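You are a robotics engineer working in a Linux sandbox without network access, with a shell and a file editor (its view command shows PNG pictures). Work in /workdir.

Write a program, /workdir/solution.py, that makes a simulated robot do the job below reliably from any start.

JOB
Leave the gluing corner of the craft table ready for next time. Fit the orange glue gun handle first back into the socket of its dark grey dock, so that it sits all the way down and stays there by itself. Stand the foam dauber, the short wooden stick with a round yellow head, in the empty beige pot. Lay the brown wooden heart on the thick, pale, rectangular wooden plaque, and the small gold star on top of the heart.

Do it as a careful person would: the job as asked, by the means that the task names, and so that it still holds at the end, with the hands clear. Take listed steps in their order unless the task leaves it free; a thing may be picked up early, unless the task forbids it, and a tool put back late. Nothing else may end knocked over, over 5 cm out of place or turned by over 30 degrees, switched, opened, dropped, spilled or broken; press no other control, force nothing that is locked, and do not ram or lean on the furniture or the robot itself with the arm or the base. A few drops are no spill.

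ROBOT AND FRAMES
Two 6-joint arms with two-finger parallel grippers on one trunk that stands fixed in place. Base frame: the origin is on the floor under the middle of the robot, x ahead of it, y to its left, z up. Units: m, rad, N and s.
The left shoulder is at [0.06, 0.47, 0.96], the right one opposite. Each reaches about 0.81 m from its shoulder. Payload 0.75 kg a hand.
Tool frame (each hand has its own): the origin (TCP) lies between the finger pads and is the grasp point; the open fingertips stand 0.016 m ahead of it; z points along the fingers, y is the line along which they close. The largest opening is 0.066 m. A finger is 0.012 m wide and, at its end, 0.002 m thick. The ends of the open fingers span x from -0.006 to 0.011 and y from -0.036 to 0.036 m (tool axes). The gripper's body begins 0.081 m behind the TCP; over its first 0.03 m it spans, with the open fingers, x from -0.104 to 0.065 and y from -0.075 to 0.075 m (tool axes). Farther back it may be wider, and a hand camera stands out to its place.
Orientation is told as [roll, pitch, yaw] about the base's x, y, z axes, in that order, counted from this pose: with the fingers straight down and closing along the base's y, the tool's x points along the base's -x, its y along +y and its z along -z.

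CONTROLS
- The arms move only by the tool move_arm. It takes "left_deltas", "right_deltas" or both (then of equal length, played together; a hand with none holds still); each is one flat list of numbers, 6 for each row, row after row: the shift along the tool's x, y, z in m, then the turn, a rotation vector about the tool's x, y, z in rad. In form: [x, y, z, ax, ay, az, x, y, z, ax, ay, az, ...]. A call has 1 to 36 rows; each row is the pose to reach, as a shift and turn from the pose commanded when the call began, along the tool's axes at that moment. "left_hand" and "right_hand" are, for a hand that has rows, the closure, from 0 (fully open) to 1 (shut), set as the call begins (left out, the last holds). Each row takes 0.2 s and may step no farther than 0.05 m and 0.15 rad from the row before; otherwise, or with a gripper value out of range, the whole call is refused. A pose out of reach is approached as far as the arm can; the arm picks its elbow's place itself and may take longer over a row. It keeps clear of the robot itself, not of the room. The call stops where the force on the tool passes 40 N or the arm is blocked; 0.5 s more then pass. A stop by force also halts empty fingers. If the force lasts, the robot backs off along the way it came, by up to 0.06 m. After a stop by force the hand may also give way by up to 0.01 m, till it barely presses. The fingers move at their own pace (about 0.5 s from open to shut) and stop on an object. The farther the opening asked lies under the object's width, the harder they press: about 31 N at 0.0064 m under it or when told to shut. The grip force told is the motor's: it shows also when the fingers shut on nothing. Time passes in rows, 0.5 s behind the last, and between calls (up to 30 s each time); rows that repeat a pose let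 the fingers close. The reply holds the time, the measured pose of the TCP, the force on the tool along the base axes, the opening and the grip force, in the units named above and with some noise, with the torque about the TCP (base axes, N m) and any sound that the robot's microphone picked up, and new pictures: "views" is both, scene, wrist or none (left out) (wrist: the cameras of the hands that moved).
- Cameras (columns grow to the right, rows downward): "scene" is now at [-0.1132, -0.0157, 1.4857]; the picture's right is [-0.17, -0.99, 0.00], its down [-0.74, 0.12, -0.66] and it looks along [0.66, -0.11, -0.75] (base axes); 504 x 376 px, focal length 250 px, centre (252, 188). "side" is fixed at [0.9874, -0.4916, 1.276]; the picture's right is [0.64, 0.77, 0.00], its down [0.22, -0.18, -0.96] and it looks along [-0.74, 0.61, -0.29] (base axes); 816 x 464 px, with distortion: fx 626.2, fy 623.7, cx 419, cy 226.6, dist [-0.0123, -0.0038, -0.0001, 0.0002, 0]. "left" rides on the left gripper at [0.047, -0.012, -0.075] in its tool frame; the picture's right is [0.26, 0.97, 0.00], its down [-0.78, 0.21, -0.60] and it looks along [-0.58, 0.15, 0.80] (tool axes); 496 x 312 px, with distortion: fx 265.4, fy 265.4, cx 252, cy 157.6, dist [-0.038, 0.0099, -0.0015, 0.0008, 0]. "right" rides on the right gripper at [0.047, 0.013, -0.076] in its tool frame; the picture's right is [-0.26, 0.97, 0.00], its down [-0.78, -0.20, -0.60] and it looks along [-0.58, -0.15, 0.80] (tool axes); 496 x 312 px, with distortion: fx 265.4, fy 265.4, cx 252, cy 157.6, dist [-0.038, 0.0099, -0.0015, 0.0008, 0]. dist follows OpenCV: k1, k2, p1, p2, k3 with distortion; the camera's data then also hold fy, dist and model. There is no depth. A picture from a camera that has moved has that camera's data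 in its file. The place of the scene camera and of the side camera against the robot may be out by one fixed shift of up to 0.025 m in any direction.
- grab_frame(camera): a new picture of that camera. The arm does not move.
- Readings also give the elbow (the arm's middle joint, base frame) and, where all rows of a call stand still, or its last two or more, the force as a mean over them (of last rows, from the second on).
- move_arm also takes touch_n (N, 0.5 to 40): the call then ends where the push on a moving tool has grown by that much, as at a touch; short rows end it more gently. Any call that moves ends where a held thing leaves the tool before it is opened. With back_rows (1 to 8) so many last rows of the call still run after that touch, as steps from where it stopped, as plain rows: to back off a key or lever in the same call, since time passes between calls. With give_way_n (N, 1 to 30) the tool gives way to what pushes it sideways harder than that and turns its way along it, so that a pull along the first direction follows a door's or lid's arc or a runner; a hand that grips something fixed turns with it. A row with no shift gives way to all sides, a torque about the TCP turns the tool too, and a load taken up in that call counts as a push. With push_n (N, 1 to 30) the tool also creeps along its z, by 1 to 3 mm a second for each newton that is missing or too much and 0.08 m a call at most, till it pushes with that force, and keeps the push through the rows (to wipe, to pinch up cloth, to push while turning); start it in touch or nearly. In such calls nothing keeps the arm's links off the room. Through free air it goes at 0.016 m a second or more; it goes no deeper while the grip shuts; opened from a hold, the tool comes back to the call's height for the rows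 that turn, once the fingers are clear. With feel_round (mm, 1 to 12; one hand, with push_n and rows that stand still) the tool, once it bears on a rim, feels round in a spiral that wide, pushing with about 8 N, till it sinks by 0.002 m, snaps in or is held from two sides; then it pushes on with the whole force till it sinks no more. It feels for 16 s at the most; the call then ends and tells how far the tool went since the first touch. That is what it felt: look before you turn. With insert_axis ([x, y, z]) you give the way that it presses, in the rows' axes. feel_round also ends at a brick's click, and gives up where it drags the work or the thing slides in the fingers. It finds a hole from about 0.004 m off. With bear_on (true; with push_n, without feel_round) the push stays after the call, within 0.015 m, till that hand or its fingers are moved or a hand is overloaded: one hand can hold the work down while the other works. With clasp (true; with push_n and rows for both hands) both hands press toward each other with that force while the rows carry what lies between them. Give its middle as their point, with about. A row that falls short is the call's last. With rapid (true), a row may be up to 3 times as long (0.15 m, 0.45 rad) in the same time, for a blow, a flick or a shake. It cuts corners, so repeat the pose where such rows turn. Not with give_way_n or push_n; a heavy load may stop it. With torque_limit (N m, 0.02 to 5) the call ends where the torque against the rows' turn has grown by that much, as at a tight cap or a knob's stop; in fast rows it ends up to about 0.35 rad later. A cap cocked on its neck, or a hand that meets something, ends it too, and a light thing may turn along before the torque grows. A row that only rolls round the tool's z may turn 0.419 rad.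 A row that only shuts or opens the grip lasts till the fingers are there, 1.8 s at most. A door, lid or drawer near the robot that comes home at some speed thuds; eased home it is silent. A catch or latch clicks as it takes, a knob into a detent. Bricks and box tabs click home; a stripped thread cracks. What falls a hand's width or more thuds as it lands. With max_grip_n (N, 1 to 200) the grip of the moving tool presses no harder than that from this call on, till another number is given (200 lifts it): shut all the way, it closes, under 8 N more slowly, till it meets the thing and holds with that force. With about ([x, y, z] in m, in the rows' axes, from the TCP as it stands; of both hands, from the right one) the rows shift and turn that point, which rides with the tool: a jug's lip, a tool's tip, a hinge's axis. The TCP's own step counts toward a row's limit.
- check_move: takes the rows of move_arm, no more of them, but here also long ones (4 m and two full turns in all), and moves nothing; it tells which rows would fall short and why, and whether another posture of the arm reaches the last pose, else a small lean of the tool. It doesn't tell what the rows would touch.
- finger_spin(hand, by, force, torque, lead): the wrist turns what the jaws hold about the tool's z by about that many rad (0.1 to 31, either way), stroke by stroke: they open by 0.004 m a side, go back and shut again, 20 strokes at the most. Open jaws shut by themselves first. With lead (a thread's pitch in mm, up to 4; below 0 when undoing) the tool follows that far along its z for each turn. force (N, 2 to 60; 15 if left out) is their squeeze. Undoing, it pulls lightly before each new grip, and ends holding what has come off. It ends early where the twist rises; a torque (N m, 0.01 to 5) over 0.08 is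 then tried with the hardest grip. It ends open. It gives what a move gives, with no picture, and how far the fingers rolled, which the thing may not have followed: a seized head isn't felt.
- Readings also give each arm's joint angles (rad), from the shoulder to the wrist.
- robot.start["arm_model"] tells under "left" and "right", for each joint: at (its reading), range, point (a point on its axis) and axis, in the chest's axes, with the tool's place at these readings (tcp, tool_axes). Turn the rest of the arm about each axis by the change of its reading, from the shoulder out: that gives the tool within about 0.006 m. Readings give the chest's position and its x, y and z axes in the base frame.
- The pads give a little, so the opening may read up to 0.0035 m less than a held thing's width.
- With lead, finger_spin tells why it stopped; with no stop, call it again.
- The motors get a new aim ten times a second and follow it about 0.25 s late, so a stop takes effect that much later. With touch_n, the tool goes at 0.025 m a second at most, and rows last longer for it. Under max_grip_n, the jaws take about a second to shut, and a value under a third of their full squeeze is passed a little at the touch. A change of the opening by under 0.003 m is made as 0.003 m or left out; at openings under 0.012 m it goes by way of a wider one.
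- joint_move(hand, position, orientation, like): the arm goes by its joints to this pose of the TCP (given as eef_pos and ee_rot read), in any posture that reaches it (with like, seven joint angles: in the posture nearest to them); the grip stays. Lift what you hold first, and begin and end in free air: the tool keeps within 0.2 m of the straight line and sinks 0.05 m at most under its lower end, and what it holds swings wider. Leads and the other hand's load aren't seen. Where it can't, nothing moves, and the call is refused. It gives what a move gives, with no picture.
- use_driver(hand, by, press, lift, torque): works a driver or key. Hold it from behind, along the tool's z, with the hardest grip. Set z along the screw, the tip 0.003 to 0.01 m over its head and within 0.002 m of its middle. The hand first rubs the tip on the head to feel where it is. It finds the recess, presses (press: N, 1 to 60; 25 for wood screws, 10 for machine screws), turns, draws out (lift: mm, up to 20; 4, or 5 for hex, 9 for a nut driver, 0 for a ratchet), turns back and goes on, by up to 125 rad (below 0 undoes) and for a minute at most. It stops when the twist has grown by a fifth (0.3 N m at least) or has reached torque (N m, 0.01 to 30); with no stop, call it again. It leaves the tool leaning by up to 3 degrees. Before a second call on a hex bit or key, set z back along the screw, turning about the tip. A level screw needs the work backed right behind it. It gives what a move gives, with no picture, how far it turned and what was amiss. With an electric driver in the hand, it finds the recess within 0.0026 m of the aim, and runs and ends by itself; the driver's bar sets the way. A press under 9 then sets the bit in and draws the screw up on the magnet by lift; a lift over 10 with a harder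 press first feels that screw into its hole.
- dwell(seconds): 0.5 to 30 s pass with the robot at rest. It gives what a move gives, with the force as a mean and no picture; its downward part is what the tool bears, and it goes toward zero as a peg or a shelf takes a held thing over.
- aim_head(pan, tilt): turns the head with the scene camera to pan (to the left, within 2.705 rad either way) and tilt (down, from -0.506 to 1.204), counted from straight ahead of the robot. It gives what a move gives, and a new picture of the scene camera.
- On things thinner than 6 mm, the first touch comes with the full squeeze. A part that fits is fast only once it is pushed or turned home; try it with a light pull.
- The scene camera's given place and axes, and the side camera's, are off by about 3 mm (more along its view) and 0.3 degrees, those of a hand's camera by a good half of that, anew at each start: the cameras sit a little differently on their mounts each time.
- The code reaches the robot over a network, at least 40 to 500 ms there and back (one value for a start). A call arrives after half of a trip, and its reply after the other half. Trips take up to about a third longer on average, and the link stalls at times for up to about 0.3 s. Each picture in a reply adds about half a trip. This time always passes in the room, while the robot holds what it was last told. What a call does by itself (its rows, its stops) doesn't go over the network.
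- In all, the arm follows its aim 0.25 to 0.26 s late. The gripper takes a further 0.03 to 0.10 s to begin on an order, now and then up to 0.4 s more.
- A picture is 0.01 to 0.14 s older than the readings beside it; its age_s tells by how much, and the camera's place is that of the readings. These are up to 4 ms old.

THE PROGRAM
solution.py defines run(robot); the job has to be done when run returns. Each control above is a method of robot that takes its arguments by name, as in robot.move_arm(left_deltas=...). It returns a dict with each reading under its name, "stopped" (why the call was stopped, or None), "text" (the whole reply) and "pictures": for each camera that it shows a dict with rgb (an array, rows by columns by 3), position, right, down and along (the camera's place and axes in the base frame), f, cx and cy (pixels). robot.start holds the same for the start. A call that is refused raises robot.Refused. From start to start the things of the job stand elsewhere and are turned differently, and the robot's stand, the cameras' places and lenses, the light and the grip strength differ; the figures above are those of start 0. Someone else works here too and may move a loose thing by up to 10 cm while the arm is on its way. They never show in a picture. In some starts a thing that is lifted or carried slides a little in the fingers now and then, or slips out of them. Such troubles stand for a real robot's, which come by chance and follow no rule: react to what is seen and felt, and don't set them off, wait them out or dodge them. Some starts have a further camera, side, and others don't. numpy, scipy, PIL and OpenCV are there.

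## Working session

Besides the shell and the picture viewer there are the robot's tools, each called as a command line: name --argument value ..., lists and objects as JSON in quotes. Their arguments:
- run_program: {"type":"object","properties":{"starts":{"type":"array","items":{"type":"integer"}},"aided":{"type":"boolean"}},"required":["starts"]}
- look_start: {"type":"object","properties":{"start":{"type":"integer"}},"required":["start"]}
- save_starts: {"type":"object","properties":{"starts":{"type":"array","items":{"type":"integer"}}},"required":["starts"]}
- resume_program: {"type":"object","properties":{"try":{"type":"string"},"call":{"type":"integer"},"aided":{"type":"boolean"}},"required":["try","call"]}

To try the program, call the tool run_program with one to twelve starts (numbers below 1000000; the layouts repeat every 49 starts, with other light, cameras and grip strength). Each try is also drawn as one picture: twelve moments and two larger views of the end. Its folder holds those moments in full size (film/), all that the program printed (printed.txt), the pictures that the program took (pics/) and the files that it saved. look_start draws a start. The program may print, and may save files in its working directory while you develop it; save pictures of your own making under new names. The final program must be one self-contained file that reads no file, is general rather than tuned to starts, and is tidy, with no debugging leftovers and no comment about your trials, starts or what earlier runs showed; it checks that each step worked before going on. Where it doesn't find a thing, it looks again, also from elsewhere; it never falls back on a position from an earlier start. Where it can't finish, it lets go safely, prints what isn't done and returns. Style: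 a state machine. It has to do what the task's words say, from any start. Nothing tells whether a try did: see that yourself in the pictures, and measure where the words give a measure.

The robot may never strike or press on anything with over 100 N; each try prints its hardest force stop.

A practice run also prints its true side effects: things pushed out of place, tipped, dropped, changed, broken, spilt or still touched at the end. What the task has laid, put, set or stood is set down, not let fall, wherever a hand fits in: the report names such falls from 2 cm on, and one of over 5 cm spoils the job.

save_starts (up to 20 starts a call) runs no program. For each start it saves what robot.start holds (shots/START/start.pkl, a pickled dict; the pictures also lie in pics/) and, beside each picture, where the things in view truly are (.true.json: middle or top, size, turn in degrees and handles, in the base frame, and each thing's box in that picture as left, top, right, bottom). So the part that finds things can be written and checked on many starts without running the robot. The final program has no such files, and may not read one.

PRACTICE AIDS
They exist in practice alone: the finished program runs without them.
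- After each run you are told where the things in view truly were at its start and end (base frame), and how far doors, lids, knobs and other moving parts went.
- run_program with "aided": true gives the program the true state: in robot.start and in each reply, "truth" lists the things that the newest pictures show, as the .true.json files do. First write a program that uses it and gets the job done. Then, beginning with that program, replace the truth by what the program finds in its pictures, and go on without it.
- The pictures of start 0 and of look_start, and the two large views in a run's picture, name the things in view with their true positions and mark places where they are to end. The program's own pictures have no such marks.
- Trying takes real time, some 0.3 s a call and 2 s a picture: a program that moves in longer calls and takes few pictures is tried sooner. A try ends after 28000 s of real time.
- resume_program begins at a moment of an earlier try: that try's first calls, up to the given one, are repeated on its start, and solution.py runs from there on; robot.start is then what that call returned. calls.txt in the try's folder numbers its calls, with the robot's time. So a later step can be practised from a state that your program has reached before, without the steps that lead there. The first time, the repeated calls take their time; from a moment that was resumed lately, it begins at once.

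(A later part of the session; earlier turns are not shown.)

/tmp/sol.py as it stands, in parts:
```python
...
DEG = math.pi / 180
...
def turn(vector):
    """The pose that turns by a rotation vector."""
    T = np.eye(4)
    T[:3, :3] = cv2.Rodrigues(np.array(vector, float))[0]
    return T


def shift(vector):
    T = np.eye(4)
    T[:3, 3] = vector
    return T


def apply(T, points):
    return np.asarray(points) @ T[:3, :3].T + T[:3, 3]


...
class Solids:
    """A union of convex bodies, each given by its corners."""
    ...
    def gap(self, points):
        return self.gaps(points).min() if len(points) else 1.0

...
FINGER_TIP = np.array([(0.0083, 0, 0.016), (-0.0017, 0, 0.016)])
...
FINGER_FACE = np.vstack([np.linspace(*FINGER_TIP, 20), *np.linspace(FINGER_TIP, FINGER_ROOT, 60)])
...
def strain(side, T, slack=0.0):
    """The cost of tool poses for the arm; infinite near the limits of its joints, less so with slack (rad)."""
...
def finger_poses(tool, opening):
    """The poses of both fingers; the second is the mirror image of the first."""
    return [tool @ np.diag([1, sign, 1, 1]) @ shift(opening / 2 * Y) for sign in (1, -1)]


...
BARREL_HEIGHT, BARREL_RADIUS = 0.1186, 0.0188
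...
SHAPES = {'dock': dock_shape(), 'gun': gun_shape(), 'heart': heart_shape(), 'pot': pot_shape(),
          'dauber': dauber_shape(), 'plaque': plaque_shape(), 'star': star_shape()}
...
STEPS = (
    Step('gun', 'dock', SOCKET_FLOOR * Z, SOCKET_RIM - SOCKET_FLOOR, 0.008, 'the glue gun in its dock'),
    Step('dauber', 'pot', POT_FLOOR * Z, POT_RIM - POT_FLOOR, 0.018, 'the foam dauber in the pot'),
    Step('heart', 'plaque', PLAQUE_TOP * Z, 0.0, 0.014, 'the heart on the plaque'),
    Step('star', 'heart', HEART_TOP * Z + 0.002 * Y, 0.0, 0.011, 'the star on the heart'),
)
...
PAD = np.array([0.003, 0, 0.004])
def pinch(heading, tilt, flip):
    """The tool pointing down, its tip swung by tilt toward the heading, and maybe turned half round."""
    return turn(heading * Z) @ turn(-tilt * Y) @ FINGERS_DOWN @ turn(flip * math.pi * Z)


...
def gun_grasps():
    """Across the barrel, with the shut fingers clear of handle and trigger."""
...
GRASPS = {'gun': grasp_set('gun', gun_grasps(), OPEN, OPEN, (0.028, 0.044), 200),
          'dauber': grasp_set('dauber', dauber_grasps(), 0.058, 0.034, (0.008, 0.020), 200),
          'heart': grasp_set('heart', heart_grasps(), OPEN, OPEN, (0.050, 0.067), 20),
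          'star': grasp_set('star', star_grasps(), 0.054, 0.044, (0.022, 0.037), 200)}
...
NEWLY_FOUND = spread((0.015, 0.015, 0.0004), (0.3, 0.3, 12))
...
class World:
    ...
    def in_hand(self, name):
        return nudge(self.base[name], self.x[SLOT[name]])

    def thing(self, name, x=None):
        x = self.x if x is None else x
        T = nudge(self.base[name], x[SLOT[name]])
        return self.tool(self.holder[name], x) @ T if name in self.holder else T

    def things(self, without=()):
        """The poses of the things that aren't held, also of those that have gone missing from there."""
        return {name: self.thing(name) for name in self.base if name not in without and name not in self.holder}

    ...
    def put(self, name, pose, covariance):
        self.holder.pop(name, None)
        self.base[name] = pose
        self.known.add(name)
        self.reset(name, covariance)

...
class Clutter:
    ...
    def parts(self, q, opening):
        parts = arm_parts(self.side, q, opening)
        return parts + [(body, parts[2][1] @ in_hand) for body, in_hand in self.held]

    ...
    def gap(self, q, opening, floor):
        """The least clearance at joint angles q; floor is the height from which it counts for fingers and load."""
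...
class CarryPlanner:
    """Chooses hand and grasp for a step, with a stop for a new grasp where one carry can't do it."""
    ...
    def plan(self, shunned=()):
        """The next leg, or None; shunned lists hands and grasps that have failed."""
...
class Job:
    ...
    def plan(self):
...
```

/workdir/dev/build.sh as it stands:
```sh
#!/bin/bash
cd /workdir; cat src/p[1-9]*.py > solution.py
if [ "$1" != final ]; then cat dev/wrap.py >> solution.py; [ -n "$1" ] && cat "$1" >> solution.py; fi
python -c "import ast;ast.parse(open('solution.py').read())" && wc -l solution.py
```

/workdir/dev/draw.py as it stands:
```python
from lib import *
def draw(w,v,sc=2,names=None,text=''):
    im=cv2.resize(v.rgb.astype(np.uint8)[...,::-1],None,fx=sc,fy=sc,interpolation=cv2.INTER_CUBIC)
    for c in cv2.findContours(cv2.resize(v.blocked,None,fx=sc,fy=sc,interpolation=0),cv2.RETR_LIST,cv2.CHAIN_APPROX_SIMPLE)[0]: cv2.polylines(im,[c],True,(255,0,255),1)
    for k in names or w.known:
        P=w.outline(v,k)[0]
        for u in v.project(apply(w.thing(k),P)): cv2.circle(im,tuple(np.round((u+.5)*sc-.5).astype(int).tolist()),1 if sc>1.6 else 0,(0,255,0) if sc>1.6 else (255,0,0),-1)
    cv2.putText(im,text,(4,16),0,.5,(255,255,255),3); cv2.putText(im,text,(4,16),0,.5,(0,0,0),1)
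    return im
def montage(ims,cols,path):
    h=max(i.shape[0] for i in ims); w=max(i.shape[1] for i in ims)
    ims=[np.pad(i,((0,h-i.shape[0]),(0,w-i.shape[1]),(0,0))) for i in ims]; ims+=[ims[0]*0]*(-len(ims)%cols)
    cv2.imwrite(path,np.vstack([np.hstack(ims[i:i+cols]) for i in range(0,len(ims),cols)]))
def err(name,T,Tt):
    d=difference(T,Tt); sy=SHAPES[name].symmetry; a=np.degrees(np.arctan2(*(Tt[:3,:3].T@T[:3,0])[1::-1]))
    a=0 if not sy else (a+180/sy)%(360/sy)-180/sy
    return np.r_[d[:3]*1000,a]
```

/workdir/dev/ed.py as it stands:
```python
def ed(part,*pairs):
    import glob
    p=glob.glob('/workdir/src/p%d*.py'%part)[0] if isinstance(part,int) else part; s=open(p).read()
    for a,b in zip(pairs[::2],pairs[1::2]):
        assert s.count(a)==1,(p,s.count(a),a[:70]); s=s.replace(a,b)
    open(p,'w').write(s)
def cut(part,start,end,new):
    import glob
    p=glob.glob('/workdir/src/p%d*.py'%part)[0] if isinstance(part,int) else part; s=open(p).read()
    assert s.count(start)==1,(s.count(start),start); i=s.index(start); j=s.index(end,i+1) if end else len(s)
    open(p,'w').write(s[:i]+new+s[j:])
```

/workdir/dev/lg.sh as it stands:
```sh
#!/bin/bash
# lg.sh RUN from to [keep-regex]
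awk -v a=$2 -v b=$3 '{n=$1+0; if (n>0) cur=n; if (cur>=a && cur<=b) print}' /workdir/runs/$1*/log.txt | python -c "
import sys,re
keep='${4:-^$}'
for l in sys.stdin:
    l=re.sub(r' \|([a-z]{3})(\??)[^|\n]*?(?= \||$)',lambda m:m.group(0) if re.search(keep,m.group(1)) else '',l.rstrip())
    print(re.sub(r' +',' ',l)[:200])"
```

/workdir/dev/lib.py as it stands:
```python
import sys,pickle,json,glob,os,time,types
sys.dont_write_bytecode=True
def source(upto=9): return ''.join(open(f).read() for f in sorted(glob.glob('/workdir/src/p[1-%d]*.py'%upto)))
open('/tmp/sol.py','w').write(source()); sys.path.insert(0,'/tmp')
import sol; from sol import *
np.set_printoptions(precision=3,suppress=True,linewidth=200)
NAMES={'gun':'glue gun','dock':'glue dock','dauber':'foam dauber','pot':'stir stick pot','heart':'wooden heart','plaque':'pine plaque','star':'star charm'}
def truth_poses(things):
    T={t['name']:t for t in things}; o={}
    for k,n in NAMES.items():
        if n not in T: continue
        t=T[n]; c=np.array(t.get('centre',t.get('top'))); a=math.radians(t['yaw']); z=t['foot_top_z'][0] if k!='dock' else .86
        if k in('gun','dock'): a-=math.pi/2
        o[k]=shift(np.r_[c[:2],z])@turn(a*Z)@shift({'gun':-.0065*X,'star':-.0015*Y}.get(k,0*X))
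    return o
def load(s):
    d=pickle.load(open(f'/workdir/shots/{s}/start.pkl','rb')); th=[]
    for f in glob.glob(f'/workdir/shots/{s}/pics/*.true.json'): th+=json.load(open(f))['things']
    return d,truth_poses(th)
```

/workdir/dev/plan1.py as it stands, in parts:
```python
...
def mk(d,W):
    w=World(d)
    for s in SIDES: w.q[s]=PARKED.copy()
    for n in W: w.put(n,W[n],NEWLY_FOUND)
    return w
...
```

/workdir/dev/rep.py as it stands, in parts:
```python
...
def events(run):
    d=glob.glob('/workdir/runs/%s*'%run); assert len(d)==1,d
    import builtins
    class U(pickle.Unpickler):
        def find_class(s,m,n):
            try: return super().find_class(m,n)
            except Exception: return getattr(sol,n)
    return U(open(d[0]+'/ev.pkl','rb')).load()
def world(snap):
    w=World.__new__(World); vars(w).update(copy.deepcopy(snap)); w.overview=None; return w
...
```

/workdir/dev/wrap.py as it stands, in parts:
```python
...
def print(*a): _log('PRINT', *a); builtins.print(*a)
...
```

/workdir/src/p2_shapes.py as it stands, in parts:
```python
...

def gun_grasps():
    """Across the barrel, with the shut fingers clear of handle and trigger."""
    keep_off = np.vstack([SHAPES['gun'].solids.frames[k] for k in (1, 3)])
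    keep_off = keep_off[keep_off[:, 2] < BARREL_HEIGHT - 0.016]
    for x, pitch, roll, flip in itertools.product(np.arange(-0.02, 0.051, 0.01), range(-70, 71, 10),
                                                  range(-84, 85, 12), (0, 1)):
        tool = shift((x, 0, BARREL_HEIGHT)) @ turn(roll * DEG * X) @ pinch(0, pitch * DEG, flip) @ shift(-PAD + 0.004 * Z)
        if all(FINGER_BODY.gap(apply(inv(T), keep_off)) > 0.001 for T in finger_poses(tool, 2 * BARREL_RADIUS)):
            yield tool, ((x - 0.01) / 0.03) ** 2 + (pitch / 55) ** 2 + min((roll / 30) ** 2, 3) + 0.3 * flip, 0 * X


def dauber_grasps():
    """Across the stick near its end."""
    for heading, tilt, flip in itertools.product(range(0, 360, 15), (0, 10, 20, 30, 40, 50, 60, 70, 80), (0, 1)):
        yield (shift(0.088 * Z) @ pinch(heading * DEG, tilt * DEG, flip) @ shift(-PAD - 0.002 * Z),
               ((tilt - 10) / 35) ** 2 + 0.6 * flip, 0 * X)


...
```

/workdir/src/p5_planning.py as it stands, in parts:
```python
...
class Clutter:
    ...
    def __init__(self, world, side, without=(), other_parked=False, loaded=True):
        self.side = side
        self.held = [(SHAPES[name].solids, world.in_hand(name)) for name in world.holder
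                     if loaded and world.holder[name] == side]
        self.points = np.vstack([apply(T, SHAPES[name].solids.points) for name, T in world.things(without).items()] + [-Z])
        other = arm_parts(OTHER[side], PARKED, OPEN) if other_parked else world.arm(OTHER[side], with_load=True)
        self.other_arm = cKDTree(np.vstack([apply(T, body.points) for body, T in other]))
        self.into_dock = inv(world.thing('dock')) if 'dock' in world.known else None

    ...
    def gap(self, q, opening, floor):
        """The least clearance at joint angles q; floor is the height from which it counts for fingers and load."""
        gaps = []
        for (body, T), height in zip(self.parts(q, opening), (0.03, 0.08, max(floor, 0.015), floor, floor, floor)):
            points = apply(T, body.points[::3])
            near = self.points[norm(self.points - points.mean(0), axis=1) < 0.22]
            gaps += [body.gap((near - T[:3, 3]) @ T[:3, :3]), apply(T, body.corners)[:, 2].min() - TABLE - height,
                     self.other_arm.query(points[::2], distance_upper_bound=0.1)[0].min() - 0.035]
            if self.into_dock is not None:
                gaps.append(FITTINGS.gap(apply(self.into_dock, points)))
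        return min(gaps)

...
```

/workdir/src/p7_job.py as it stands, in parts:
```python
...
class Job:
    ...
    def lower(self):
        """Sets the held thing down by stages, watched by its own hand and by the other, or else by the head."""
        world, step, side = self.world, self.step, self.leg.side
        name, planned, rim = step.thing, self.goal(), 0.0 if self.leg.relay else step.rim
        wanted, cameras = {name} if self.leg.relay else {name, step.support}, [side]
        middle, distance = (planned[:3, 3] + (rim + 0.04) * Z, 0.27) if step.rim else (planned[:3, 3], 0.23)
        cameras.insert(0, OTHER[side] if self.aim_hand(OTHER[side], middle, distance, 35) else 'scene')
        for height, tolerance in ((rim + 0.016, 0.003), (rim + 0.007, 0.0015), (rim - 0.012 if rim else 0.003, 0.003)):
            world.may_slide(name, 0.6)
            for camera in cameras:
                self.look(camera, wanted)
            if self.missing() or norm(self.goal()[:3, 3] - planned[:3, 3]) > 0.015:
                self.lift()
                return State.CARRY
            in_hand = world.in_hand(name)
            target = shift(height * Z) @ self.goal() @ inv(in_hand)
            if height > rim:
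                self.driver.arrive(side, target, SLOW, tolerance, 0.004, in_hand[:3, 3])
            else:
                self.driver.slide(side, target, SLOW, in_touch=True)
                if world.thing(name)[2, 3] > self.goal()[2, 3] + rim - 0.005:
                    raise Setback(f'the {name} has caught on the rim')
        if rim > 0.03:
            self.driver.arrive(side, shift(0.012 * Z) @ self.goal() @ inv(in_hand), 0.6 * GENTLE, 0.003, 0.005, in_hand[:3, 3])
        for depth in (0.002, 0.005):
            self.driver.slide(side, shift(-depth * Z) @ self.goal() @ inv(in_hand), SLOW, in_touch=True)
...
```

run_program --starts '[2,3,4,5]' --aided true

```text
start 2: the program crashed; ended at 67 s after 22 calls; force stops 0; side effects: glue gun is still touched; picture: runs/012_start2/film.png
truly, at the start (base frame, m): glue gun middle [0.57, -0.054, 0.928], turned 180.0 degrees; glue dock top [0.62, 0.1, 0.876], turned -90.0 degrees; foam dauber middle [0.32, 0.143, 0.91], turned -100.0 degrees; stir stick pot middle [0.389, 0.129, 0.9], turned -88.0 degrees; wooden heart middle [0.398, 0.021, 0.865], turned 50.0 degrees; pine plaque middle [0.452, -0.122, 0.867], turned 174.0 degrees; star charm middle [0.513, -0.026, 0.862], turned -19.0 degrees; gold foil seal middle [0.36, 0.27, 0.874], turned 180.0 degrees; gold foil seal middle [0.42, 0.27, 0.874], turned 180.0 degrees; foil seal rack middle [0.42, 0.27, 0.867], turned 180.0 degrees; glue gun trigger middle [0.57, -0.028, 0.938], turned to -0.0 degrees (shut 0.0, open 15.0); gold foil seal middle [0.48, 0.27, 0.874], turned 180.0 degrees; glue gun dock power switch middle [0.56, 0.141, 0.879], slid to 0.0 (shut 0.0, open 0.012); glue gun dock middle [0.58, 0.1, 0.881], turned -90.0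 degrees; seal embosser lever middle [0.39, 0.515, 0.993], turned to -0.0 degrees (shut 0.0, open 55.0)
truly, at the end (base frame, m): glue gun middle [0.576, -0.052, 0.929], turned -178.0 degrees; glue dock top [0.62, 0.1, 0.876], turned -90.0 degrees; foam dauber middle [0.32, 0.143, 0.91], turned -100.0 degrees; stir stick pot middle [0.389, 0.129, 0.9], turned -88.0 degrees; wooden heart middle [0.398, 0.021, 0.865], turned 50.0 degrees; pine plaque middle [0.452, -0.122, 0.867], turned 174.0 degrees; star charm middle [0.513, -0.026, 0.862], turned -19.0 degrees; glue gun trigger middle [0.574, -0.026, 0.939], turned to -0.0 degrees (shut 0.0, open 15.0); glue gun dock middle [0.58, 0.1, 0.881], turned -90.0 degrees; glue gun dock power switch middle [0.56, 0.141, 0.879], slid to 0.0 (shut 0.0, open 0.012); seal embosser lever middle [0.39, 0.515, 0.993], turned to -0.0 degrees (shut 0.0, open 55.0); glue gun dock cord middle [0.779, 0.037, 0.918]; glue gun dock plug middle [0.85, 0.02, 0.878], turned 180.0 degrees; greeting card middle [0.637, 0.235, 0.874], turned 180.0 degrees; seal embosser middle [0.39, 0.47, 0.888], turned 0.0 degrees; greeting card middle [0.74, 0.235, 0.874], turned 180.0 degrees
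truly, parts that move: glue gun trigger turns from 0 (shut) to 15 (open) degrees: -0 at the start, -0 to -0 on the way, -0 at the end; glue gun dock power switch slides from 0 (shut) to 12 (open) mm: 0 at the start, 0 to 0 on the way, 0 at the end; seal embosser lever turns from 0 (shut) to 55 (open) degrees: -0 at the start, -0 to -0 on the way, -0 at the end
calls 22 real 88s
Traceback (most recent call last):
  File "solution.py", line 1945, in run
    else: job.run(*[state] * bool(state))
          ~~~~~~~^^^^^^^^^^^^^^^^^^^^^^^^
  File "solution.py", line 1528, in run
    state = getattr(self, state.name.lower())()
  File "solution.py", line 1931, in g
    r = fn(self)
  File "solution.py", line 1701, in grip
    self.driver.set_fingers(side, 0.0, grasps.force)
    ~~~~~~~~~~~~~~~~~~~~~~~^^^^^^^^^^^^^^^^^^^^^^^^^
  File "solution.py", line 1887, in _s
    r = [e for e in _EV if e[0] == 'call'][-1][4]; _log('  %3d fingers %s -> %.1f force %s' % (_N[0], side, r[side + '_grip_width'] * 1000, r[side + '_finger_force']), *(truth({'gun': 'glue gun', 'dauber': 'foam', 'heart': 'heart', 'star': 'star'}[_JOB[0].step.thing]) if _JOB[0].step else []))
                                                                                                                                                                          ~~~~~^^^^^^^^^^^^^^^^^^^^^^^^^^^^^^^^^^^^^^^^^^^^^^^^^^^^^^^^^^^^^^^^^^^^^^^^^^^^^^^^^^^^^^^^^^^^^
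  File "solution.py", line 1925, in truth
    return [(t['centre'], t['yaw'], t.get('tilt')) for t in r.get('truth', []) if word in t['name'] and 'centre' in t][:1]
                          ~^^^^^^^
KeyError: 'yaw'

start 3: the program crashed; ended at 69 s after 24 calls; force stops 0; side effects: glue gun is still touched; picture: runs/012_start3/film.png
truly, at the start (base frame, m): glue gun middle [0.507, -0.229, 0.928], turned 135.0 degrees; glue dock top [0.651, -0.156, 0.876], turned -135.0 degrees; foam dauber middle [0.52, -0.027, 0.91], turned -110.0 degrees; stir stick pot middle [0.503, 0.076, 0.9], turned -76.0 degrees; wooden heart middle [0.399, -0.049, 0.865], turned -9.0 degrees; pine plaque middle [0.304, -0.16, 0.867], turned -118.0 degrees; star charm middle [0.427, -0.234, 0.862], turned -36.0 degrees; glue gun trigger middle [0.525, -0.21, 0.938], turned to -0.0 degrees (shut 0.0, open 15.0); gold foil seal middle [0.587, 0.148, 0.874], turned 135.0 degrees; gold foil seal middle [0.629, 0.106, 0.874], turned 135.0 degrees; foil seal rack middle [0.629, 0.106, 0.867], turned 135.0 degrees
truly, at the end (base frame, m): glue gun middle [0.522, -0.245, 0.93], turned 132.0 degrees; glue dock top [0.651, -0.156, 0.876], turned -135.0 degrees; foam dauber middle [0.52, -0.027, 0.91], turned -110.0 degrees; stir stick pot middle [0.503, 0.076, 0.9], turned -76.0 degrees; wooden heart middle [0.399, -0.049, 0.865], turned -9.0 degrees; pine plaque middle [0.304, -0.16, 0.867], turned -118.0 degrees; star charm middle [0.427, -0.234, 0.862], turned -36.0 degrees; glue gun trigger middle [0.54, -0.226, 0.94], turned to -0.0 degrees (shut 0.0, open 15.0); glue gun dock middle [0.622, -0.127, 0.881], turned -135.0 degrees; glue gun dock power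 switch middle [0.637, -0.084, 0.879], slid to 0.0 (shut 0.0, open 0.012); glue gun dock cord middle [0.719, -0.312, 0.918]; glue gun dock plug middle [0.757, -0.375, 0.878], turned 135.0 degrees; greeting card middle [0.758, -0.072, 0.874], turned 135.0 degrees; dish of teal paint middle [0.827, -0.318, 0.868], turned 135.0 degrees; greeting card middle [0.831, -0.145, 0.874], turned 135.0 degrees; gold foil seal middle [0.672, 0.064, 0.874], turned 135.0 degrees
truly, parts that move: glue gun trigger turns from 0 (shut) to 15 (open) degrees: -0 at the start, -0 to -0 on the way, -0 at the end; glue gun dock power switch slides from 0 (shut) to 12 (open) mm: 0 at the start, 0 to 0 on the way, 0 at the end; seal embosser lever turns from 0 (shut) to 55 (open) degrees: -0 at the start, -0 to -0 on the way, -0 at the end
calls 24 real 91s
Traceback (most recent call last):
  File "solution.py", line 1945, in run
    else: job.run(*[state] * bool(state))
          ~~~~~~~^^^^^^^^^^^^^^^^^^^^^^^^
  File "solution.py", line 1528, in run
    state = getattr(self, state.name.lower())()
  File "solution.py", line 1931, in g
    r = fn(self)
  File "solution.py", line 1701, in grip
    self.driver.set_fingers(side, 0.0, grasps.force)
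    ~~~~~~~~~~~~~~~~~~~~~~~^^^^^^^^^^^^^^^^^^^^^^^^^
  File "solution.py", line 1887, in _s
    r = [e for e in _EV if e[0] == 'call'][-1][4]; _log('  %3d fingers %s -> %.1f force %s' % (_N[0], side, r[side + '_grip_width'] * 1000, r[side + '_finger_force']), *(truth({'gun': 'glue gun', 'dauber': 'foam', 'heart': 'heart', 'star': 'star'}[_JOB[0].step.thing]) if _JOB[0].step else []))
                                                                                                                                                                          ~~~~~^^^^^^^^^^^^^^^^^^^^^^^^^^^^^^^^^^^^^^^^^^^^^^^^^^^^^^^^^^^^^^^^^^^^^^^^^^^^^^^^^^^^^^^^^^^^^
  File "solution.py", line 1925, in truth
    return [(t['centre'], t['yaw'], t.get('tilt')) for t in r.get('truth', []) if word in t['name'] and 'centre' in t][:1]
                          ~^^^^^^^
KeyError: 'yaw'

start 4: the program crashed; ended at 65 s after 22 calls; force stops 0; side effects: glue gun is still touched; picture: runs/012_start4/film.png
truly, at the start (base frame, m): glue gun middle [0.57, -0.004, 0.928], turned 180.0 degrees; glue dock top [0.62, 0.15, 0.876], turned -90.0 degrees; foam dauber middle [0.438, 0.142, 0.91], turned -55.0 degrees; stir stick pot middle [0.329, 0.206, 0.9], turned -109.0 degrees; wooden heart middle [0.359, 0.053, 0.865], turned -123.0 degrees; pine plaque middle [0.369, -0.091, 0.867], turned -52.0 degrees; star charm middle [0.505, 0.018, 0.862], turned 149.0 degrees; gold foil seal middle [0.36, 0.32, 0.874], turned 180.0 degrees; gold foil seal middle [0.42, 0.32, 0.874], turned 180.0 degrees; foil seal rack middle [0.42, 0.32, 0.867], turned 180.0 degrees; gold foil seal middle [0.48, 0.32, 0.874], turned 180.0 degrees; glue gun trigger middle [0.57, 0.022, 0.938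], turned to -0.0 degrees (shut 0.0, open 15.0); glue gun dock power switch middle [0.56, 0.191, 0.879], slid to 0.0 (shut 0.0, open 0.012); glue gun dock middle [0.58, 0.15, 0.881], turned -90.0 degrees; seal embosser lever middle [0.39, 0.565, 0.993], turned to -0.0 degrees (shut 0.0, open 55.0); seal embosser middle [0.39, 0.52, 0.888], turned 0.0 degrees
truly, at the end (base frame, m): glue gun middle [0.584, -0.001, 0.93], turned -180.0 degrees; glue dock top [0.62, 0.15, 0.876], turned -90.0 degrees; foam dauber middle [0.438, 0.142, 0.91], turned -55.0 degrees; stir stick pot middle [0.329, 0.206, 0.9], turned -109.0 degrees; wooden heart middle [0.359, 0.053, 0.865], turned -123.0 degrees; pine plaque middle [0.369, -0.091, 0.867], turned -52.0 degrees; star charm middle [0.505, 0.018, 0.862], turned 149.0 degrees; glue gun trigger middle [0.582, 0.025, 0.94], turned to -0.0 degrees (shut 0.0, open 15.0); glue gun dock middle [0.58, 0.15, 0.881], turned -90.0 degrees; glue gun dock power switch middle [0.56, 0.191, 0.879], slid to 0.0 (shut 0.0, open 0.012); glue gun dock cord middle [0.779, 0.087, 0.918]; seal embosser lever middle [0.39, 0.565, 0.993], turned to -0.0 degrees (shut 0.0, open 55.0); glue gun dock plug middle [0.85, 0.07, 0.878], turned 180.0 degrees; greeting card middle [0.637, 0.285, 0.874], turned 180.0 degrees; seal embosser middle [0.39, 0.52, 0.888], turned 0.0 degrees; gold foil seal middle [0.48, 0.32, 0.874], turned 180.0 degrees
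truly, parts that move: glue gun trigger turns from 0 (shut) to 15 (open) degrees: -0 at the start, -0 to -0 on the way, -0 at the end; glue gun dock power switch slides from 0 (shut) to 12 (open) mm: 0 at the start, 0 to 0 on the way, 0 at the end; seal embosser lever turns from 0 (shut) to 55 (open) degrees: -0 at the start, -0 to -0 on the way, -0 at the end
calls 22 real 86s
Traceback (most recent call last):
  File "solution.py", line 1945, in run
    else: job.run(*[state] * bool(state))
          ~~~~~~~^^^^^^^^^^^^^^^^^^^^^^^^
  File "solution.py", line 1528, in run
    state = getattr(self, state.name.lower())()
  File "solution.py", line 1931, in g
    r = fn(self)
  File "solution.py", line 1701, in grip
    self.driver.set_fingers(side, 0.0, grasps.force)
    ~~~~~~~~~~~~~~~~~~~~~~~^^^^^^^^^^^^^^^^^^^^^^^^^
  File "solution.py", line 1887, in _s
    r = [e for e in _EV if e[0] == 'call'][-1][4]; _log('  %3d fingers %s -> %.1f force %s' % (_N[0], side, r[side + '_grip_width'] * 1000, r[side + '_finger_force']), *(truth({'gun': 'glue gun', 'dauber': 'foam', 'heart': 'heart', 'star': 'star'}[_JOB[0].step.thing]) if _JOB[0].step else []))
                                                                                                                                                                          ~~~~~^^^^^^^^^^^^^^^^^^^^^^^^^^^^^^^^^^^^^^^^^^^^^^^^^^^^^^^^^^^^^^^^^^^^^^^^^^^^^^^^^^^^^^^^^^^^^
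  File "solution.py", line 1925, in truth
    return [(t['centre'], t['yaw'], t.get('tilt')) for t in r.get('truth', []) if word in t['name'] and 'centre' in t][:1]
                          ~^^^^^^^
KeyError: 'yaw'

start 5: the program crashed; ended at 59 s after 20 calls; force stops 0; side effects: glue gun is still touched; picture: runs/012_start5/film.png
truly, at the start (base frame, m): glue gun middle [0.57, -0.053, 0.928], turned -180.0 degrees; glue dock top [0.62, 0.1, 0.876], turned -90.0 degrees; foam dauber middle [0.42, 0.099, 0.91], turned -10.0 degrees; stir stick pot middle [0.338, 0.164, 0.9], turned -68.0 degrees; wooden heart middle [0.405, -0.01, 0.865], turned 84.0 degrees; pine plaque middle [0.423, -0.132, 0.867], turned -21.0 degrees; star charm middle [0.509, -0.11, 0.862], turned 162.0 degrees; gold foil seal middle [0.36, 0.27, 0.874], turned -180.0 degrees; gold foil seal middle [0.42, 0.27, 0.874], turned -180.0 degrees; foil seal rack middle [0.42, 0.27, 0.867], turned -180.0 degrees; gold foil seal middle [0.48, 0.27, 0.874], turned -180.0 degrees; glue gun dock power switch middle [0.56, 0.141, 0.879], slid to 0.0 (shut 0.0, open 0.012); glue gun trigger middle [0.57, -0.027, 0.938], turned to -0.0 degrees (shut 0.0, open 15.0); glue gun dock middle [0.58, 0.1, 0.881], turned -90.0 degrees; seal embosser lever middle [0.39, 0.515, 0.993], turned to -0.0 degrees (shut 0.0, open 55.0); seal embosser middle [0.39, 0.47, 0.888], turned 0.0 degrees
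truly, at the end (base frame, m): glue gun middle [0.58, -0.051, 0.93], turned -174.0 degrees; glue dock top [0.62, 0.1, 0.876], turned -90.0 degrees; foam dauber middle [0.42, 0.099, 0.91], turned -10.0 degrees; stir stick pot middle [0.338, 0.164, 0.9], turned -68.0 degrees; wooden heart middle [0.405, -0.01, 0.865], turned 84.0 degrees; pine plaque middle [0.423, -0.132, 0.867], turned -21.0 degrees; star charm middle [0.509, -0.11, 0.862], turned 162.0 degrees; glue gun trigger middle [0.576, -0.026, 0.939], turned to -0.0 degrees (shut 0.0, open 15.0); glue gun dock middle [0.58, 0.1, 0.881], turned -90.0 degrees; glue gun dock power switch middle [0.56, 0.141, 0.879], slid to 0.0 (shut 0.0, open 0.012); seal embosser lever middle [0.39, 0.515, 0.993], turned to -0.0 degrees (shut 0.0, open 55.0); glue gun dock cord middle [0.779, 0.037, 0.918]; glue gun dock plug middle [0.85, 0.02, 0.878], turned 180.0 degrees; greeting card middle [0.637, 0.235, 0.874], turned -180.0 degrees; seal embosser middle [0.39, 0.47, 0.888], turned 0.0 degrees; greeting card middle [0.74, 0.235, 0.874], turned -180.0 degrees
truly, parts that move: glue gun dock power switch slides from 0 (shut) to 12 (open) mm: 0 at the start, 0 to 0 on the way, 0 at the end; glue gun trigger turns from 0 (shut) to 15 (open) degrees: -0 at the start, -0 to -0 on the way, -0 at the end; seal embosser lever turns from 0 (shut) to 55 (open) degrees: -0 at the start, -0 to -0 on the way, -0 at the end
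calls 20 real 79s
Traceback (most recent call last):
  File "solution.py", line 1945, in run
    else: job.run(*[state] * bool(state))
          ~~~~~~~^^^^^^^^^^^^^^^^^^^^^^^^
  File "solution.py", line 1528, in run
    state = getattr(self, state.name.lower())()
  File "solution.py", line 1931, in g
    r = fn(self)
  File "solution.py", line 1701, in grip
    self.driver.set_fingers(side, 0.0, grasps.force)
    ~~~~~~~~~~~~~~~~~~~~~~~^^^^^^^^^^^^^^^^^^^^^^^^^
  File "solution.py", line 1887, in _s
    r = [e for e in _EV if e[0] == 'call'][-1][4]; _log('  %3d fingers %s -> %.1f force %s' % (_N[0], side, r[side + '_grip_width'] * 1000, r[side + '_finger_force']), *(truth({'gun': 'glue gun', 'dauber': 'foam', 'heart': 'heart', 'star': 'star'}[_JOB[0].step.thing]) if _JOB[0].step else []))
                                                                                                                                                                          ~~~~~^^^^^^^^^^^^^^^^^^^^^^^^^^^^^^^^^^^^^^^^^^^^^^^^^^^^^^^^^^^^^^^^^^^^^^^^^^^^^^^^^^^^^^^^^^^^^
  File "solution.py", line 1925, in truth
    return [(t['centre'], t['yaw'], t.get('tilt')) for t in r.get('truth', []) if word in t['name'] and 'centre' in t][:1]
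                          ~^^^^^^^
KeyError: 'yaw'
```

```bash
cd /workdir/dev; python - <<'E'
from ed import *
ed('wrap.py',"""if word in t['name'] and 'centre' in t][:1]""","""if word in t['name'] and 'centre' in t and 'yaw' in t and 'dock' not in t['name']][:1]""")
E
cat > gt.py <<'E'
from rep import *
for run in sys.argv[1:]:
    ev=events(run); print('==',run,[l.strip()[:70] for l in open(glob.glob('/workdir/runs/%s*/log.txt'%run)[0]) if 'leg gun' in l]); last=None
    for e in ev:
        if e[0]=='call':
            t=[t for t in e[4].get('truth',[]) if t['name']=='glue gun']
            if t:
                cur=(t[0]['centre'],t[0]['yaw'],t[0]['tilt'],t[0]['size'])
                if cur!=last: print(e[1],cur,round(e[4]['right_grip_width']*1000,1),round(e[4]['left_grip_width']*1000,1))
                last=cur
E
python gt.py 012_start2 012_start3 012_start4 012_start5 010_start1 | cut -c1-170; S=1.25 C=2 python rep.py 012_start3 $(grep "SEE right" ../runs/012_start3/log.txt | tail -1 | awk '{print $1}')
```

```text
== 012_start2 ['leg gun right relay tilt 46 at [  2.3   0.8 120.4] roll -24 q [0.56, 0']
1 ([0.57, -0.054, 0.928], 180.0, 0, [0.038, 0.183, 0.137]) 66.0 66.0
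22 ([0.576, -0.052, 0.929], -178.0, 5, [0.038, 0.183, 0.137]) 36.8 66.0
== 012_start3 ['leg gun right  tilt 49 at [  3.   -0.4 118.3] roll -48 q [0.78, 0.61, ']
1 ([0.507, -0.229, 0.928], 135.0, 0, [0.038, 0.183, 0.137]) 65.9 65.9
23 ([0.509, -0.231, 0.929], 135.0, 3, [0.038, 0.183, 0.137]) 65.9 65.9
24 ([0.522, -0.245, 0.93], 132.0, 13, [0.038, 0.183, 0.137]) 36.7 65.9
== 012_start4 ['leg gun right relay tilt 52 at [  2.3   1.1 120.2] roll -36 q [0.67, 0']
1 ([0.57, -0.004, 0.928], 180.0, 0, [0.038, 0.183, 0.137]) 65.9 65.9
22 ([0.584, -0.001, 0.93], -180.0, 11, [0.038, 0.183, 0.137]) 37.4 65.9
== 012_start5 ['leg gun right relay tilt 41 at [  2.8   0.6 119.4] roll -36 q [0.69, 0']
1 ([0.57, -0.053, 0.928], -180.0, 0, [0.038, 0.183, 0.137]) 66.0 66.0
20 ([0.58, -0.051, 0.93], -174.0, 8, [0.038, 0.183, 0.137]) 39.6 66.0
== 010_start1 ['leg gun right relay tilt 46 at [  2.3   0.8 120.4] roll -24 q [0.57, 0', 'leg gun left  tilt 50 at [ 21.9   0.  116.3] roll -0 q [-1.06, 0.52, 1']
1 ([0.57, -0.053, 0.928], -180.0, 0, [0.038, 0.183, 0.137]) 65.9 65.9
19 ([0.575, -0.052, 0.929], -179.0, 3, [0.038, 0.183, 0.137]) 37.0 65.9
20 ([0.573, -0.052, 0.959], -178.0, 3, [0.038, 0.183, 0.137]) 37.0 65.9
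21 ([0.573, -0.051, 0.96], -178.0, 3, [0.038, 0.183, 0.137]) 37.0 65.9
22 ([0.436, -0.051, 0.967], -124.0, 3, [0.038, 0.183, 0.137]) 37.0 65.9
23 ([0.435, -0.051, 0.966], -124.0, 3, [0.038, 0.183, 0.137]) 37.0 65.9
24 ([0.435, -0.051, 0.965], -124.0, 3, [0.038, 0.183, 0.137]) 37.0 65.9
27 ([0.435, -0.052, 0.946], -124.0, 1, [0.038, 0.183, 0.137]) 37.0 65.9
29 ([0.435, -0.052, 0.945], -124.0, 1, [0.038, 0.183, 0.137]) 37.0 65.9
30 ([0.435, -0.053, 0.935], -124.0, 1, [0.038, 0.183, 0.137]) 37.0 65.9
31 ([0.432, -0.054, 0.93], -124.0, 0, [0.038, 0.183, 0.137]) 37.0 65.9
32 ([0.432, -0.054, 0.931], -125.0, 0, [0.038, 0.183, 0.137]) 37.0 65.9
33 ([0.434, -0.053, 0.939], -124.0, 1, [0.038, 0.183, 0.137]) 37.0 65.9
34 ([0.435, -0.053, 0.94], -124.0, 1, [0.038, 0.183, 0.137]) 37.0 65.9
35 ([0.435, -0.053, 0.941], -124.0, 1, [0.038, 0.183, 0.137]) 37.0 65.9
36 ([0.436, -0.053, 0.933], -125.0, 1, [0.038, 0.183, 0.137]) 37.0 65.9
37 ([0.435, -0.054, 0.929], -125.0, 1, [0.038, 0.183, 0.137]) 37.0 65.9
38 ([0.436, -0.053, 0.928], -125.0, 0, [0.038, 0.183, 0.137]) 65.9 65.9
53 ([0.437, -0.053, 0.928], -124.0, 0, [0.038, 0.183, 0.137]) 65.9 37.0
54 ([0.437, -0.051, 0.955], -124.0, 1, [0.038, 0.183, 0.137]) 65.9 37.0
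56 ([0.614, 0.097, 0.991], -90.0, 1, [0.038, 0.183, 0.137]) 65.9 37.0
57 ([0.614, 0.098, 0.993], -90.0, 0, [0.038, 0.183, 0.137]) 65.9 37.0
60 ([0.614, 0.1, 0.986], -90.0, 0, [0.038, 0.183, 0.137]) 65.9 37.0
62 ([0.614, 0.1, 0.987], -90.0, 0, [0.038, 0.183, 0.137]) 65.9 37.0
63 ([0.613, 0.099, 0.975], -90.0, 1, [0.038, 0.183, 0.137]) 65.9 37.0
64 ([0.614, 0.099, 0.977], -90.0, 1, [0.038, 0.183, 0.137]) 65.9 37.0
66 ([0.614, 0.099, 0.976], -90.0, 1, [0.038, 0.183, 0.137]) 65.9 37.0
67 ([0.614, 0.099, 0.959], -90.0, 1, [0.038, 0.183, 0.137]) 65.9 37.0
68 ([0.614, 0.099, 0.946], -90.0, 1, [0.038, 0.183, 0.137]) 65.9 37.0
69 ([0.615, 0.1, 0.945], -90.0, 1, [0.038, 0.183, 0.137]) 65.9 37.0
70 ([0.616, 0.1, 0.944], -90.0, 0, [0.038, 0.183, 0.137]) 65.9 65.9
```

```bash
cd /workdir; dev/lg.sh 010_start1 19 38; dev/lg.sh 012_start3 11 24
```

```text
 19 fingers right -> 37.0 force 33.3
 20 t63 r to [ 569.4 -51. 1012.9] err [-2.3 1.1 -8.4] 1.2deg F [-12 -6 -12] w 37.0
CARRY (68s) gun
 21 SEE right 0.1s |GUN 30 71 79 d1.5,0.8
 22 t68 r to [ 437. -53.3 1019.9] err [ 1.1 0.2 -2.3] 0.6deg F [-6 -3 -1] w 37.0
LOWER (76s) gun
 24 t76 l to [ 465.9 69. 1015. ] err [-8.4 -8.1 -1.9] 0.8deg F [-12 12 -3] w 65.9
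 25 SEE left 0.3s |GUN 76 77 88 d4.7,2.2
 26 SEE right 0.1s |GUN 27 69 0 d0.4,0.1
 27 t82 r to [ 436.8 -53.5 1000.7] err [1.2 0.4 1.8] 0.4deg F [6 4 4] w 37.0
 28 SEE left 0.2s |GUN 78 81 82 d1.4,0.7
 29 SEE right 0.2s |GUN 29 58 63 d0.2,0.3
 30 t87 r to [437.4 -54.1 989.9] err [ 1.6 -0.1 0.6] 0.4deg F [ 1 -1 2] w 37.0
 31 t89 r to [435. -54.2 984.6] err [-0.9 -0.3 -4.7] 0.7deg F [25 17 -1] w 37.0
 32 t91 r to [434.9 -54.4 985.7] err [-1. -0.5 -3.6] 0.7deg F [ 0 -1 -12] w 37.0
 33 t93 r to [436.3 -53.9 993.8] err [0.6 0.1 4.5] 0.5deg F [ -7 -4 -12] w 37.0
 34 SEE left 0.2s |GUN 78 81 78 d0.5,0.4
 35 SEE right 0.1s |GUN 29 77 64 d0.3,0.3
 36 t99 r to [437.6 -54.5 987.8] err [ 1.5 -0.2 2.5] 0.6deg F [13 9 1] w 37.0
 37 t101 r to [437.4 -54.6 983.3] err [ 1.4 -0.3 2.9] 0.4deg F [-6 -6 0] w 37.0
RELEASE (118s) gun
 38 fingers right -> 65.9 force 0.0
 11 t43 r to [ 398.7 -289.5 1108.7] err [-0.8 4.6 -2.9] 0.6deg F [-5 -2 -2] w 65.9
 12 SEE right 0.1s |GUN 99 61 98 d0.5,0.1
PLAN (64s)
SEARCH (64s)
 13 t47 r to [ 305.4 -246.3 1014.4] err [-0.2 -0.5 0.6] 0.5deg F [1 1 5] w 65.9
 14 SEE right 0.2s |PLA 99 63 99 d1.0,0.1
PLAN (69s)
 leg gun right tilt 49 at [ 3. -0.4 118.3] roll -48 q [0.78, 0.61, 1.17, -0.82, 1.61, 0.16]
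REACH (69s) gun
 15 t53 r to [ 441.1 -152. 1064.7] err [-0.9 2.8 -3.6] 0.5deg F [-10 -17 -6] w 65.9
 16 SEE right 0.1s |GUN 75 67 78 d0.2,0.1
 17 t56 r to [ 472.9 -196.7 1015. ] err [-0.6 0. -6.5] 0.6deg F [15 21 2] w 65.9
 18 t58 r to [ 472.6 -197.5 1019.9] err [-0.7 -0.6 -1.7] 0.2deg F [ 0 0 -7] w 65.9
 19 SEE right 0.1s |GUN 67 72 79 d0.4,0.1
 20 t62 r to [ 490.1 -217.7 998.2] err [1. 1.1 1.3] 0.3deg F [15 18 1] w 65.9
 21 SEE right 0.1s |GUN 61 77 83 d0.3,0.0
 22 t65 r to [ 497.3 -229.9 984.7] err [-0. 0.3 0.5] 0.2deg F [16 17 0] w 65.9
 23 t67 r to [ 501.1 -236. 978.3] err [-0.3 -0.3 -0.1] 0.2deg F [14 16 -1] w 65.9
GRIP (89s) gun
Traceback (most recent call last):
 File "solution.py", line 1945, in run
 else: job.run(*[state] * bool(state))
 ~~~~~~~^^^^^^^^^^^^^^^^^^^^^^^^
 File "solution.py", line 1528, in run
 state = getattr(self, state.name.lower())()
 File "solution.py", line 1931, in g
 r = fn(self)
 File "solution.py", line 1701, in grip
 self.driver.set_fingers(side, 0.0, grasps.force)
 ~~~~~~~~~~~~~~~~~~~~~~~^^^^^^^^^^^^^^^^^^^^^^^^^
 File "solution.py", line 1887, in _s
 r = [e for e in _EV if e[0] == 'call'][-1][4]; _log(' %3d fingers %s -> %.1f force %s' % (_N[0], side, r[side + '_grip_width'] * 1000, r[side + '_finger_force']), *(truth({'gun': 'glue gun', 'dauber'
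 ~~~~~^^^^^^^^^^^^^^^^^^^^^^^^^^^^^^^^^^^^^^^^^^^^^^^^^^^^^^^^^^^^^^^^^^^^^^^^^^^^^^^^^^^^^^^^^^^^^
 File "solution.py", line 1925, in truth
 return [(t['centre'], t['yaw'], t.get('tilt')) for t in r.get('truth', []) if word in t['name'] and 'centre' in t][:1]
 ~^^^^^^^
KeyError: 'yaw'

END dock [ 648.4 -160.3 859.9] yaw 135 tilt 0.2
END gun [ 499.3 -237.4 860.1] yaw 45 tilt 0.1
END heart [397.6 -52.2 860. ] yaw -10 tilt 0.0
END pot [501.9 72.2 860.1] yaw -4 tilt 0.0
END dauber [518.9 -30.5 860.2] yaw 0 tilt 0.1
END star [ 423.5 -236.9 859.9] yaw 36 tilt 0.0
END plaque [ 302. -163.2 859.7] yaw 61 tilt 0.2
```

View /tmp/v.png

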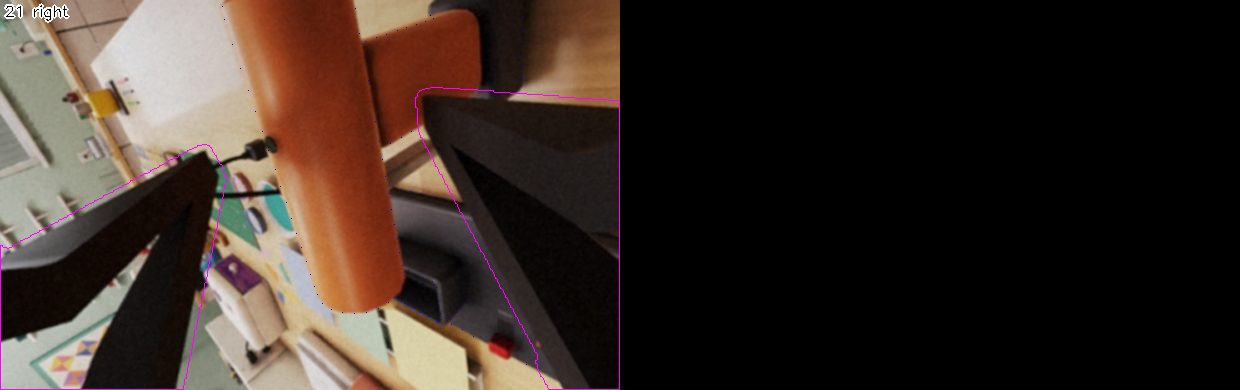

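```bash
cd /workdir/dev; cat > /tmp/e.py <<'E'
from ed import *
cut(2,'def gun_grasps','def dauber_grasps','''def gun_grasps():
    """Across the barrel, with the shut fingers clear of handle and trigger."""
    keep_off = Solids([SHAPES['gun'].solids.frames[k] for k in (1, 3)], 1.0)
    for x, pitch, roll, flip in itertools.product(np.arange(-0.03, 0.061, 0.01), range(-70, 71, 10),
                                                  range(-72, 73, 12), (0, 1)):
        tool = shift((x, 0, BARREL_HEIGHT)) @ turn(roll * DEG * X) @ pinch(0, pitch * DEG, flip) @ shift(-PAD + 0.002 * Z)
        if all(keep_off.gap(apply(T, FINGER_FACE)) > 0 for T in finger_poses(tool, 2 * BARREL_RADIUS)):
            yield tool, ((x - 0.01) / 0.03) ** 2 + (pitch / 55) ** 2 + min((roll / 30) ** 2, 3) + 0.3 * flip, 0 * X


''')
ed(5,'''        self.points = np.vstack([apply(T, SHAPES[name].solids.points) for name, T in world.things(without).items()] + [-Z])
''','''        self.things = [(SHAPES[name].solids, T) for name, T in world.things(without).items()]
        self.points = np.vstack([apply(T, body.points) for body, T in self.things] + [-Z])
''','''        gaps = []
        for (body, T), height in zip(self.parts(q, opening), (0.03,''','''        parts = self.parts(q, opening)
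        tips = np.vstack([apply(T, FINGER_TIP) for _, T in parts[3:5]])
        gaps = [body.gap((tips - T[:3, 3]) @ T[:3, :3]) for body, T in self.things]
        for (body, T), height in zip(parts, (0.03,''')
ed(7,'''        for height, tolerance in ((rim + 0.016, 0.003), (rim + 0.007, 0.0015), (rim - 0.012 if rim else 0.003, 0.003)):''',
'''        tolerance = 0.006 if self.leg.relay else 0.002 if name == 'gun' else 0.003
        for height, leeway in ((rim + 0.016, 2), (rim + 0.007, 1), (rim - 0.012 if rim else 0.003, 1.5)):''',
 "SLOW, tolerance, 0.004, in_hand[:3, 3])","SLOW, leeway * tolerance, 0.004, in_hand[:3, 3])")
E
PYTHONPATH=. python /tmp/e.py; cat > plan2.py <<'E'
from plan1 import *
g=GRASPS['gun']; print(len(g.poses))
for s in range(40):
    d,W=load(s)
    if len(W)<7: continue
    w=mk(d,W); o=''; t=time.time()
    for i in range(3):
        p=CarryPlanner(w,STEPS[0]); leg=p.plan()
        if leg is None: o+=' NONE'; break
        T=w.thing('gun')@leg.grasp; G=leg.grasp
        o+=' %s x%.0f pitch%.0f roll%.0f st%.1f'%(leg.side[0],G[0,3]*1000,math.asin(G[0,2])/DEG,math.asin(G[2,1])/DEG,strain(leg.side,T))
        if not leg.relay: o+=' end%.1f'%strain(leg.side,leg.goals[0]@G); break
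        w.put('gun',leg.goals[0],NEWLY_FOUND)
    print(s,o,'%.0fs'%(time.time()-t),end=' |' if s%2==0 else '\n',flush=True)
E
timeout 560 python plan2.py
```

```text
1501
0  r x1 pitch40 roll-12 st0.0 l x23 pitch-50 roll24 st0.0 end0.1 2s |1  r x21 pitch40 roll-24 st0.1 l x24 pitch-40 roll12 st0.0 end0.0 2s
2  r x1 pitch40 roll-24 st0.0 l x13 pitch-50 roll12 st0.0 end0.0 2s |3  r x-27 pitch-10 roll-48 st0.0 end0.1 0s
4  l x20 pitch-50 roll24 st0.2 end0.0 0s |5  r x1 pitch40 roll-24 st0.0 l x23 pitch-50 roll0 st0.0 end0.0 2s
6  r x1 pitch40 roll-24 st0.0 l x23 pitch-50 roll0 st0.0 end0.0 2s |7  r x1 pitch40 roll-24 st0.0 l x23 pitch-50 roll0 st0.1 end0.0 2s
8  r x1 pitch40 roll-12 st0.0 l x30 pitch-60 roll-12 st0.0 end0.0 2s |9  r x1 pitch40 roll-24 st0.0 l x23 pitch-50 roll0 st0.0 end0.0 2s
10  r x1 pitch40 roll-24 st0.0 l x23 pitch-50 roll0 st0.0 end0.0 2s |11  r x1 pitch40 roll-24 st0.0 l x23 pitch-50 roll0 st0.0 end0.0 2s
12  r x-27 pitch-10 roll-48 st0.0 end0.1 0s |13  r x-27 pitch-10 roll-48 st0.0 end0.1 0s
14  r x21 pitch40 roll-24 st0.1 l x23 pitch-50 roll12 st0.1 end0.0 2s |15  r x1 pitch40 roll-24 st0.0 l x23 pitch-50 roll0 st0.0 end0.0 2s
16  r x1 pitch40 roll-24 st0.0 l x23 pitch-50 roll0 st0.0 end0.0 2s |17  l x20 pitch-50 roll24 st0.2 end0.0 0s
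18  l x19 pitch-40 roll24 st0.0 end0.0 0s |19  r x1 pitch40 roll-24 st0.0 l x23 pitch-50 roll0 st0.1 end0.0 2s
20  r x22 pitch30 roll-24 st0.0 l x23 pitch-50 roll24 st0.0 end0.1 2s |21  r x21 pitch40 roll-24 st0.1 l x23 pitch-50 roll12 st0.1 end0.0 2s
22  r x-20 pitch60 roll-24 st0.5 l x20 pitch-50 roll-24 st0.0 end0.2 2s |23  r x1 pitch40 roll-24 st0.0 l x23 pitch-50 roll0 st0.1 end0.0 2s
24  r x1 pitch40 roll-24 st0.0 l x23 pitch-50 roll0 st0.0 end0.0 2s |25  l x20 pitch-50 roll24 st0.2 end0.0 0s
26  r x-9 pitch40 roll-24 st0.2 l x30 pitch-60 roll-24 st0.0 end0.4 2s |27  l x20 pitch-50 roll24 st0.2 end0.0 0s
28  r x22 pitch30 roll-24 st0.0 l x23 pitch-50 roll24 st0.0 end0.1 2s |29  l x20 pitch-50 roll24 st0.2 end0.0 0s
30  r x1 pitch40 roll-12 st0.0 l x33 pitch-50 roll12 st0.0 end0.1 1s |31  r x1 pitch40 roll-24 st0.0 l x13 pitch-50 roll12 st0.0 end0.0 2s
32  r x1 pitch40 roll-24 st0.0 l x23 pitch-50 roll0 st0.0 end0.0 2s |33  l x20 pitch-50 roll24 st0.2 end0.0 0s
34  r x1 pitch40 roll-24 st0.0 l x23 pitch-50 roll0 st0.0 end0.0 1s |35  r x32 pitch30 roll-36 st0.1 l x33 pitch-60 roll24 st0.1 end0.3 2s
36  r x-27 pitch-10 roll-48 st0.0 end0.1 0s |37  r x1 pitch40 roll-24 st0.0 l x23 pitch-50 roll0 st0.1 end0.0 3s
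38  r x-28 pitch30 roll-36 st0.0 l x33 pitch-60 roll12 st0.0 end0.0 2s |39  r x1 pitch40 roll-24 st0.0 l x9 pitch-40 roll-24 st0.0 end0.0 3s
```

```bash
cd /workdir; dev/build.sh; timeout 500 python dev/fake.py 2 3 2>&1 | tail -5
```

```text
1955 solution.py
The gluing corner is ready.
2 calls 165 pics 65 robot 290s cpu 34s
The gluing corner is ready.
3 calls 135 pics 53 robot 234s cpu 19s
```

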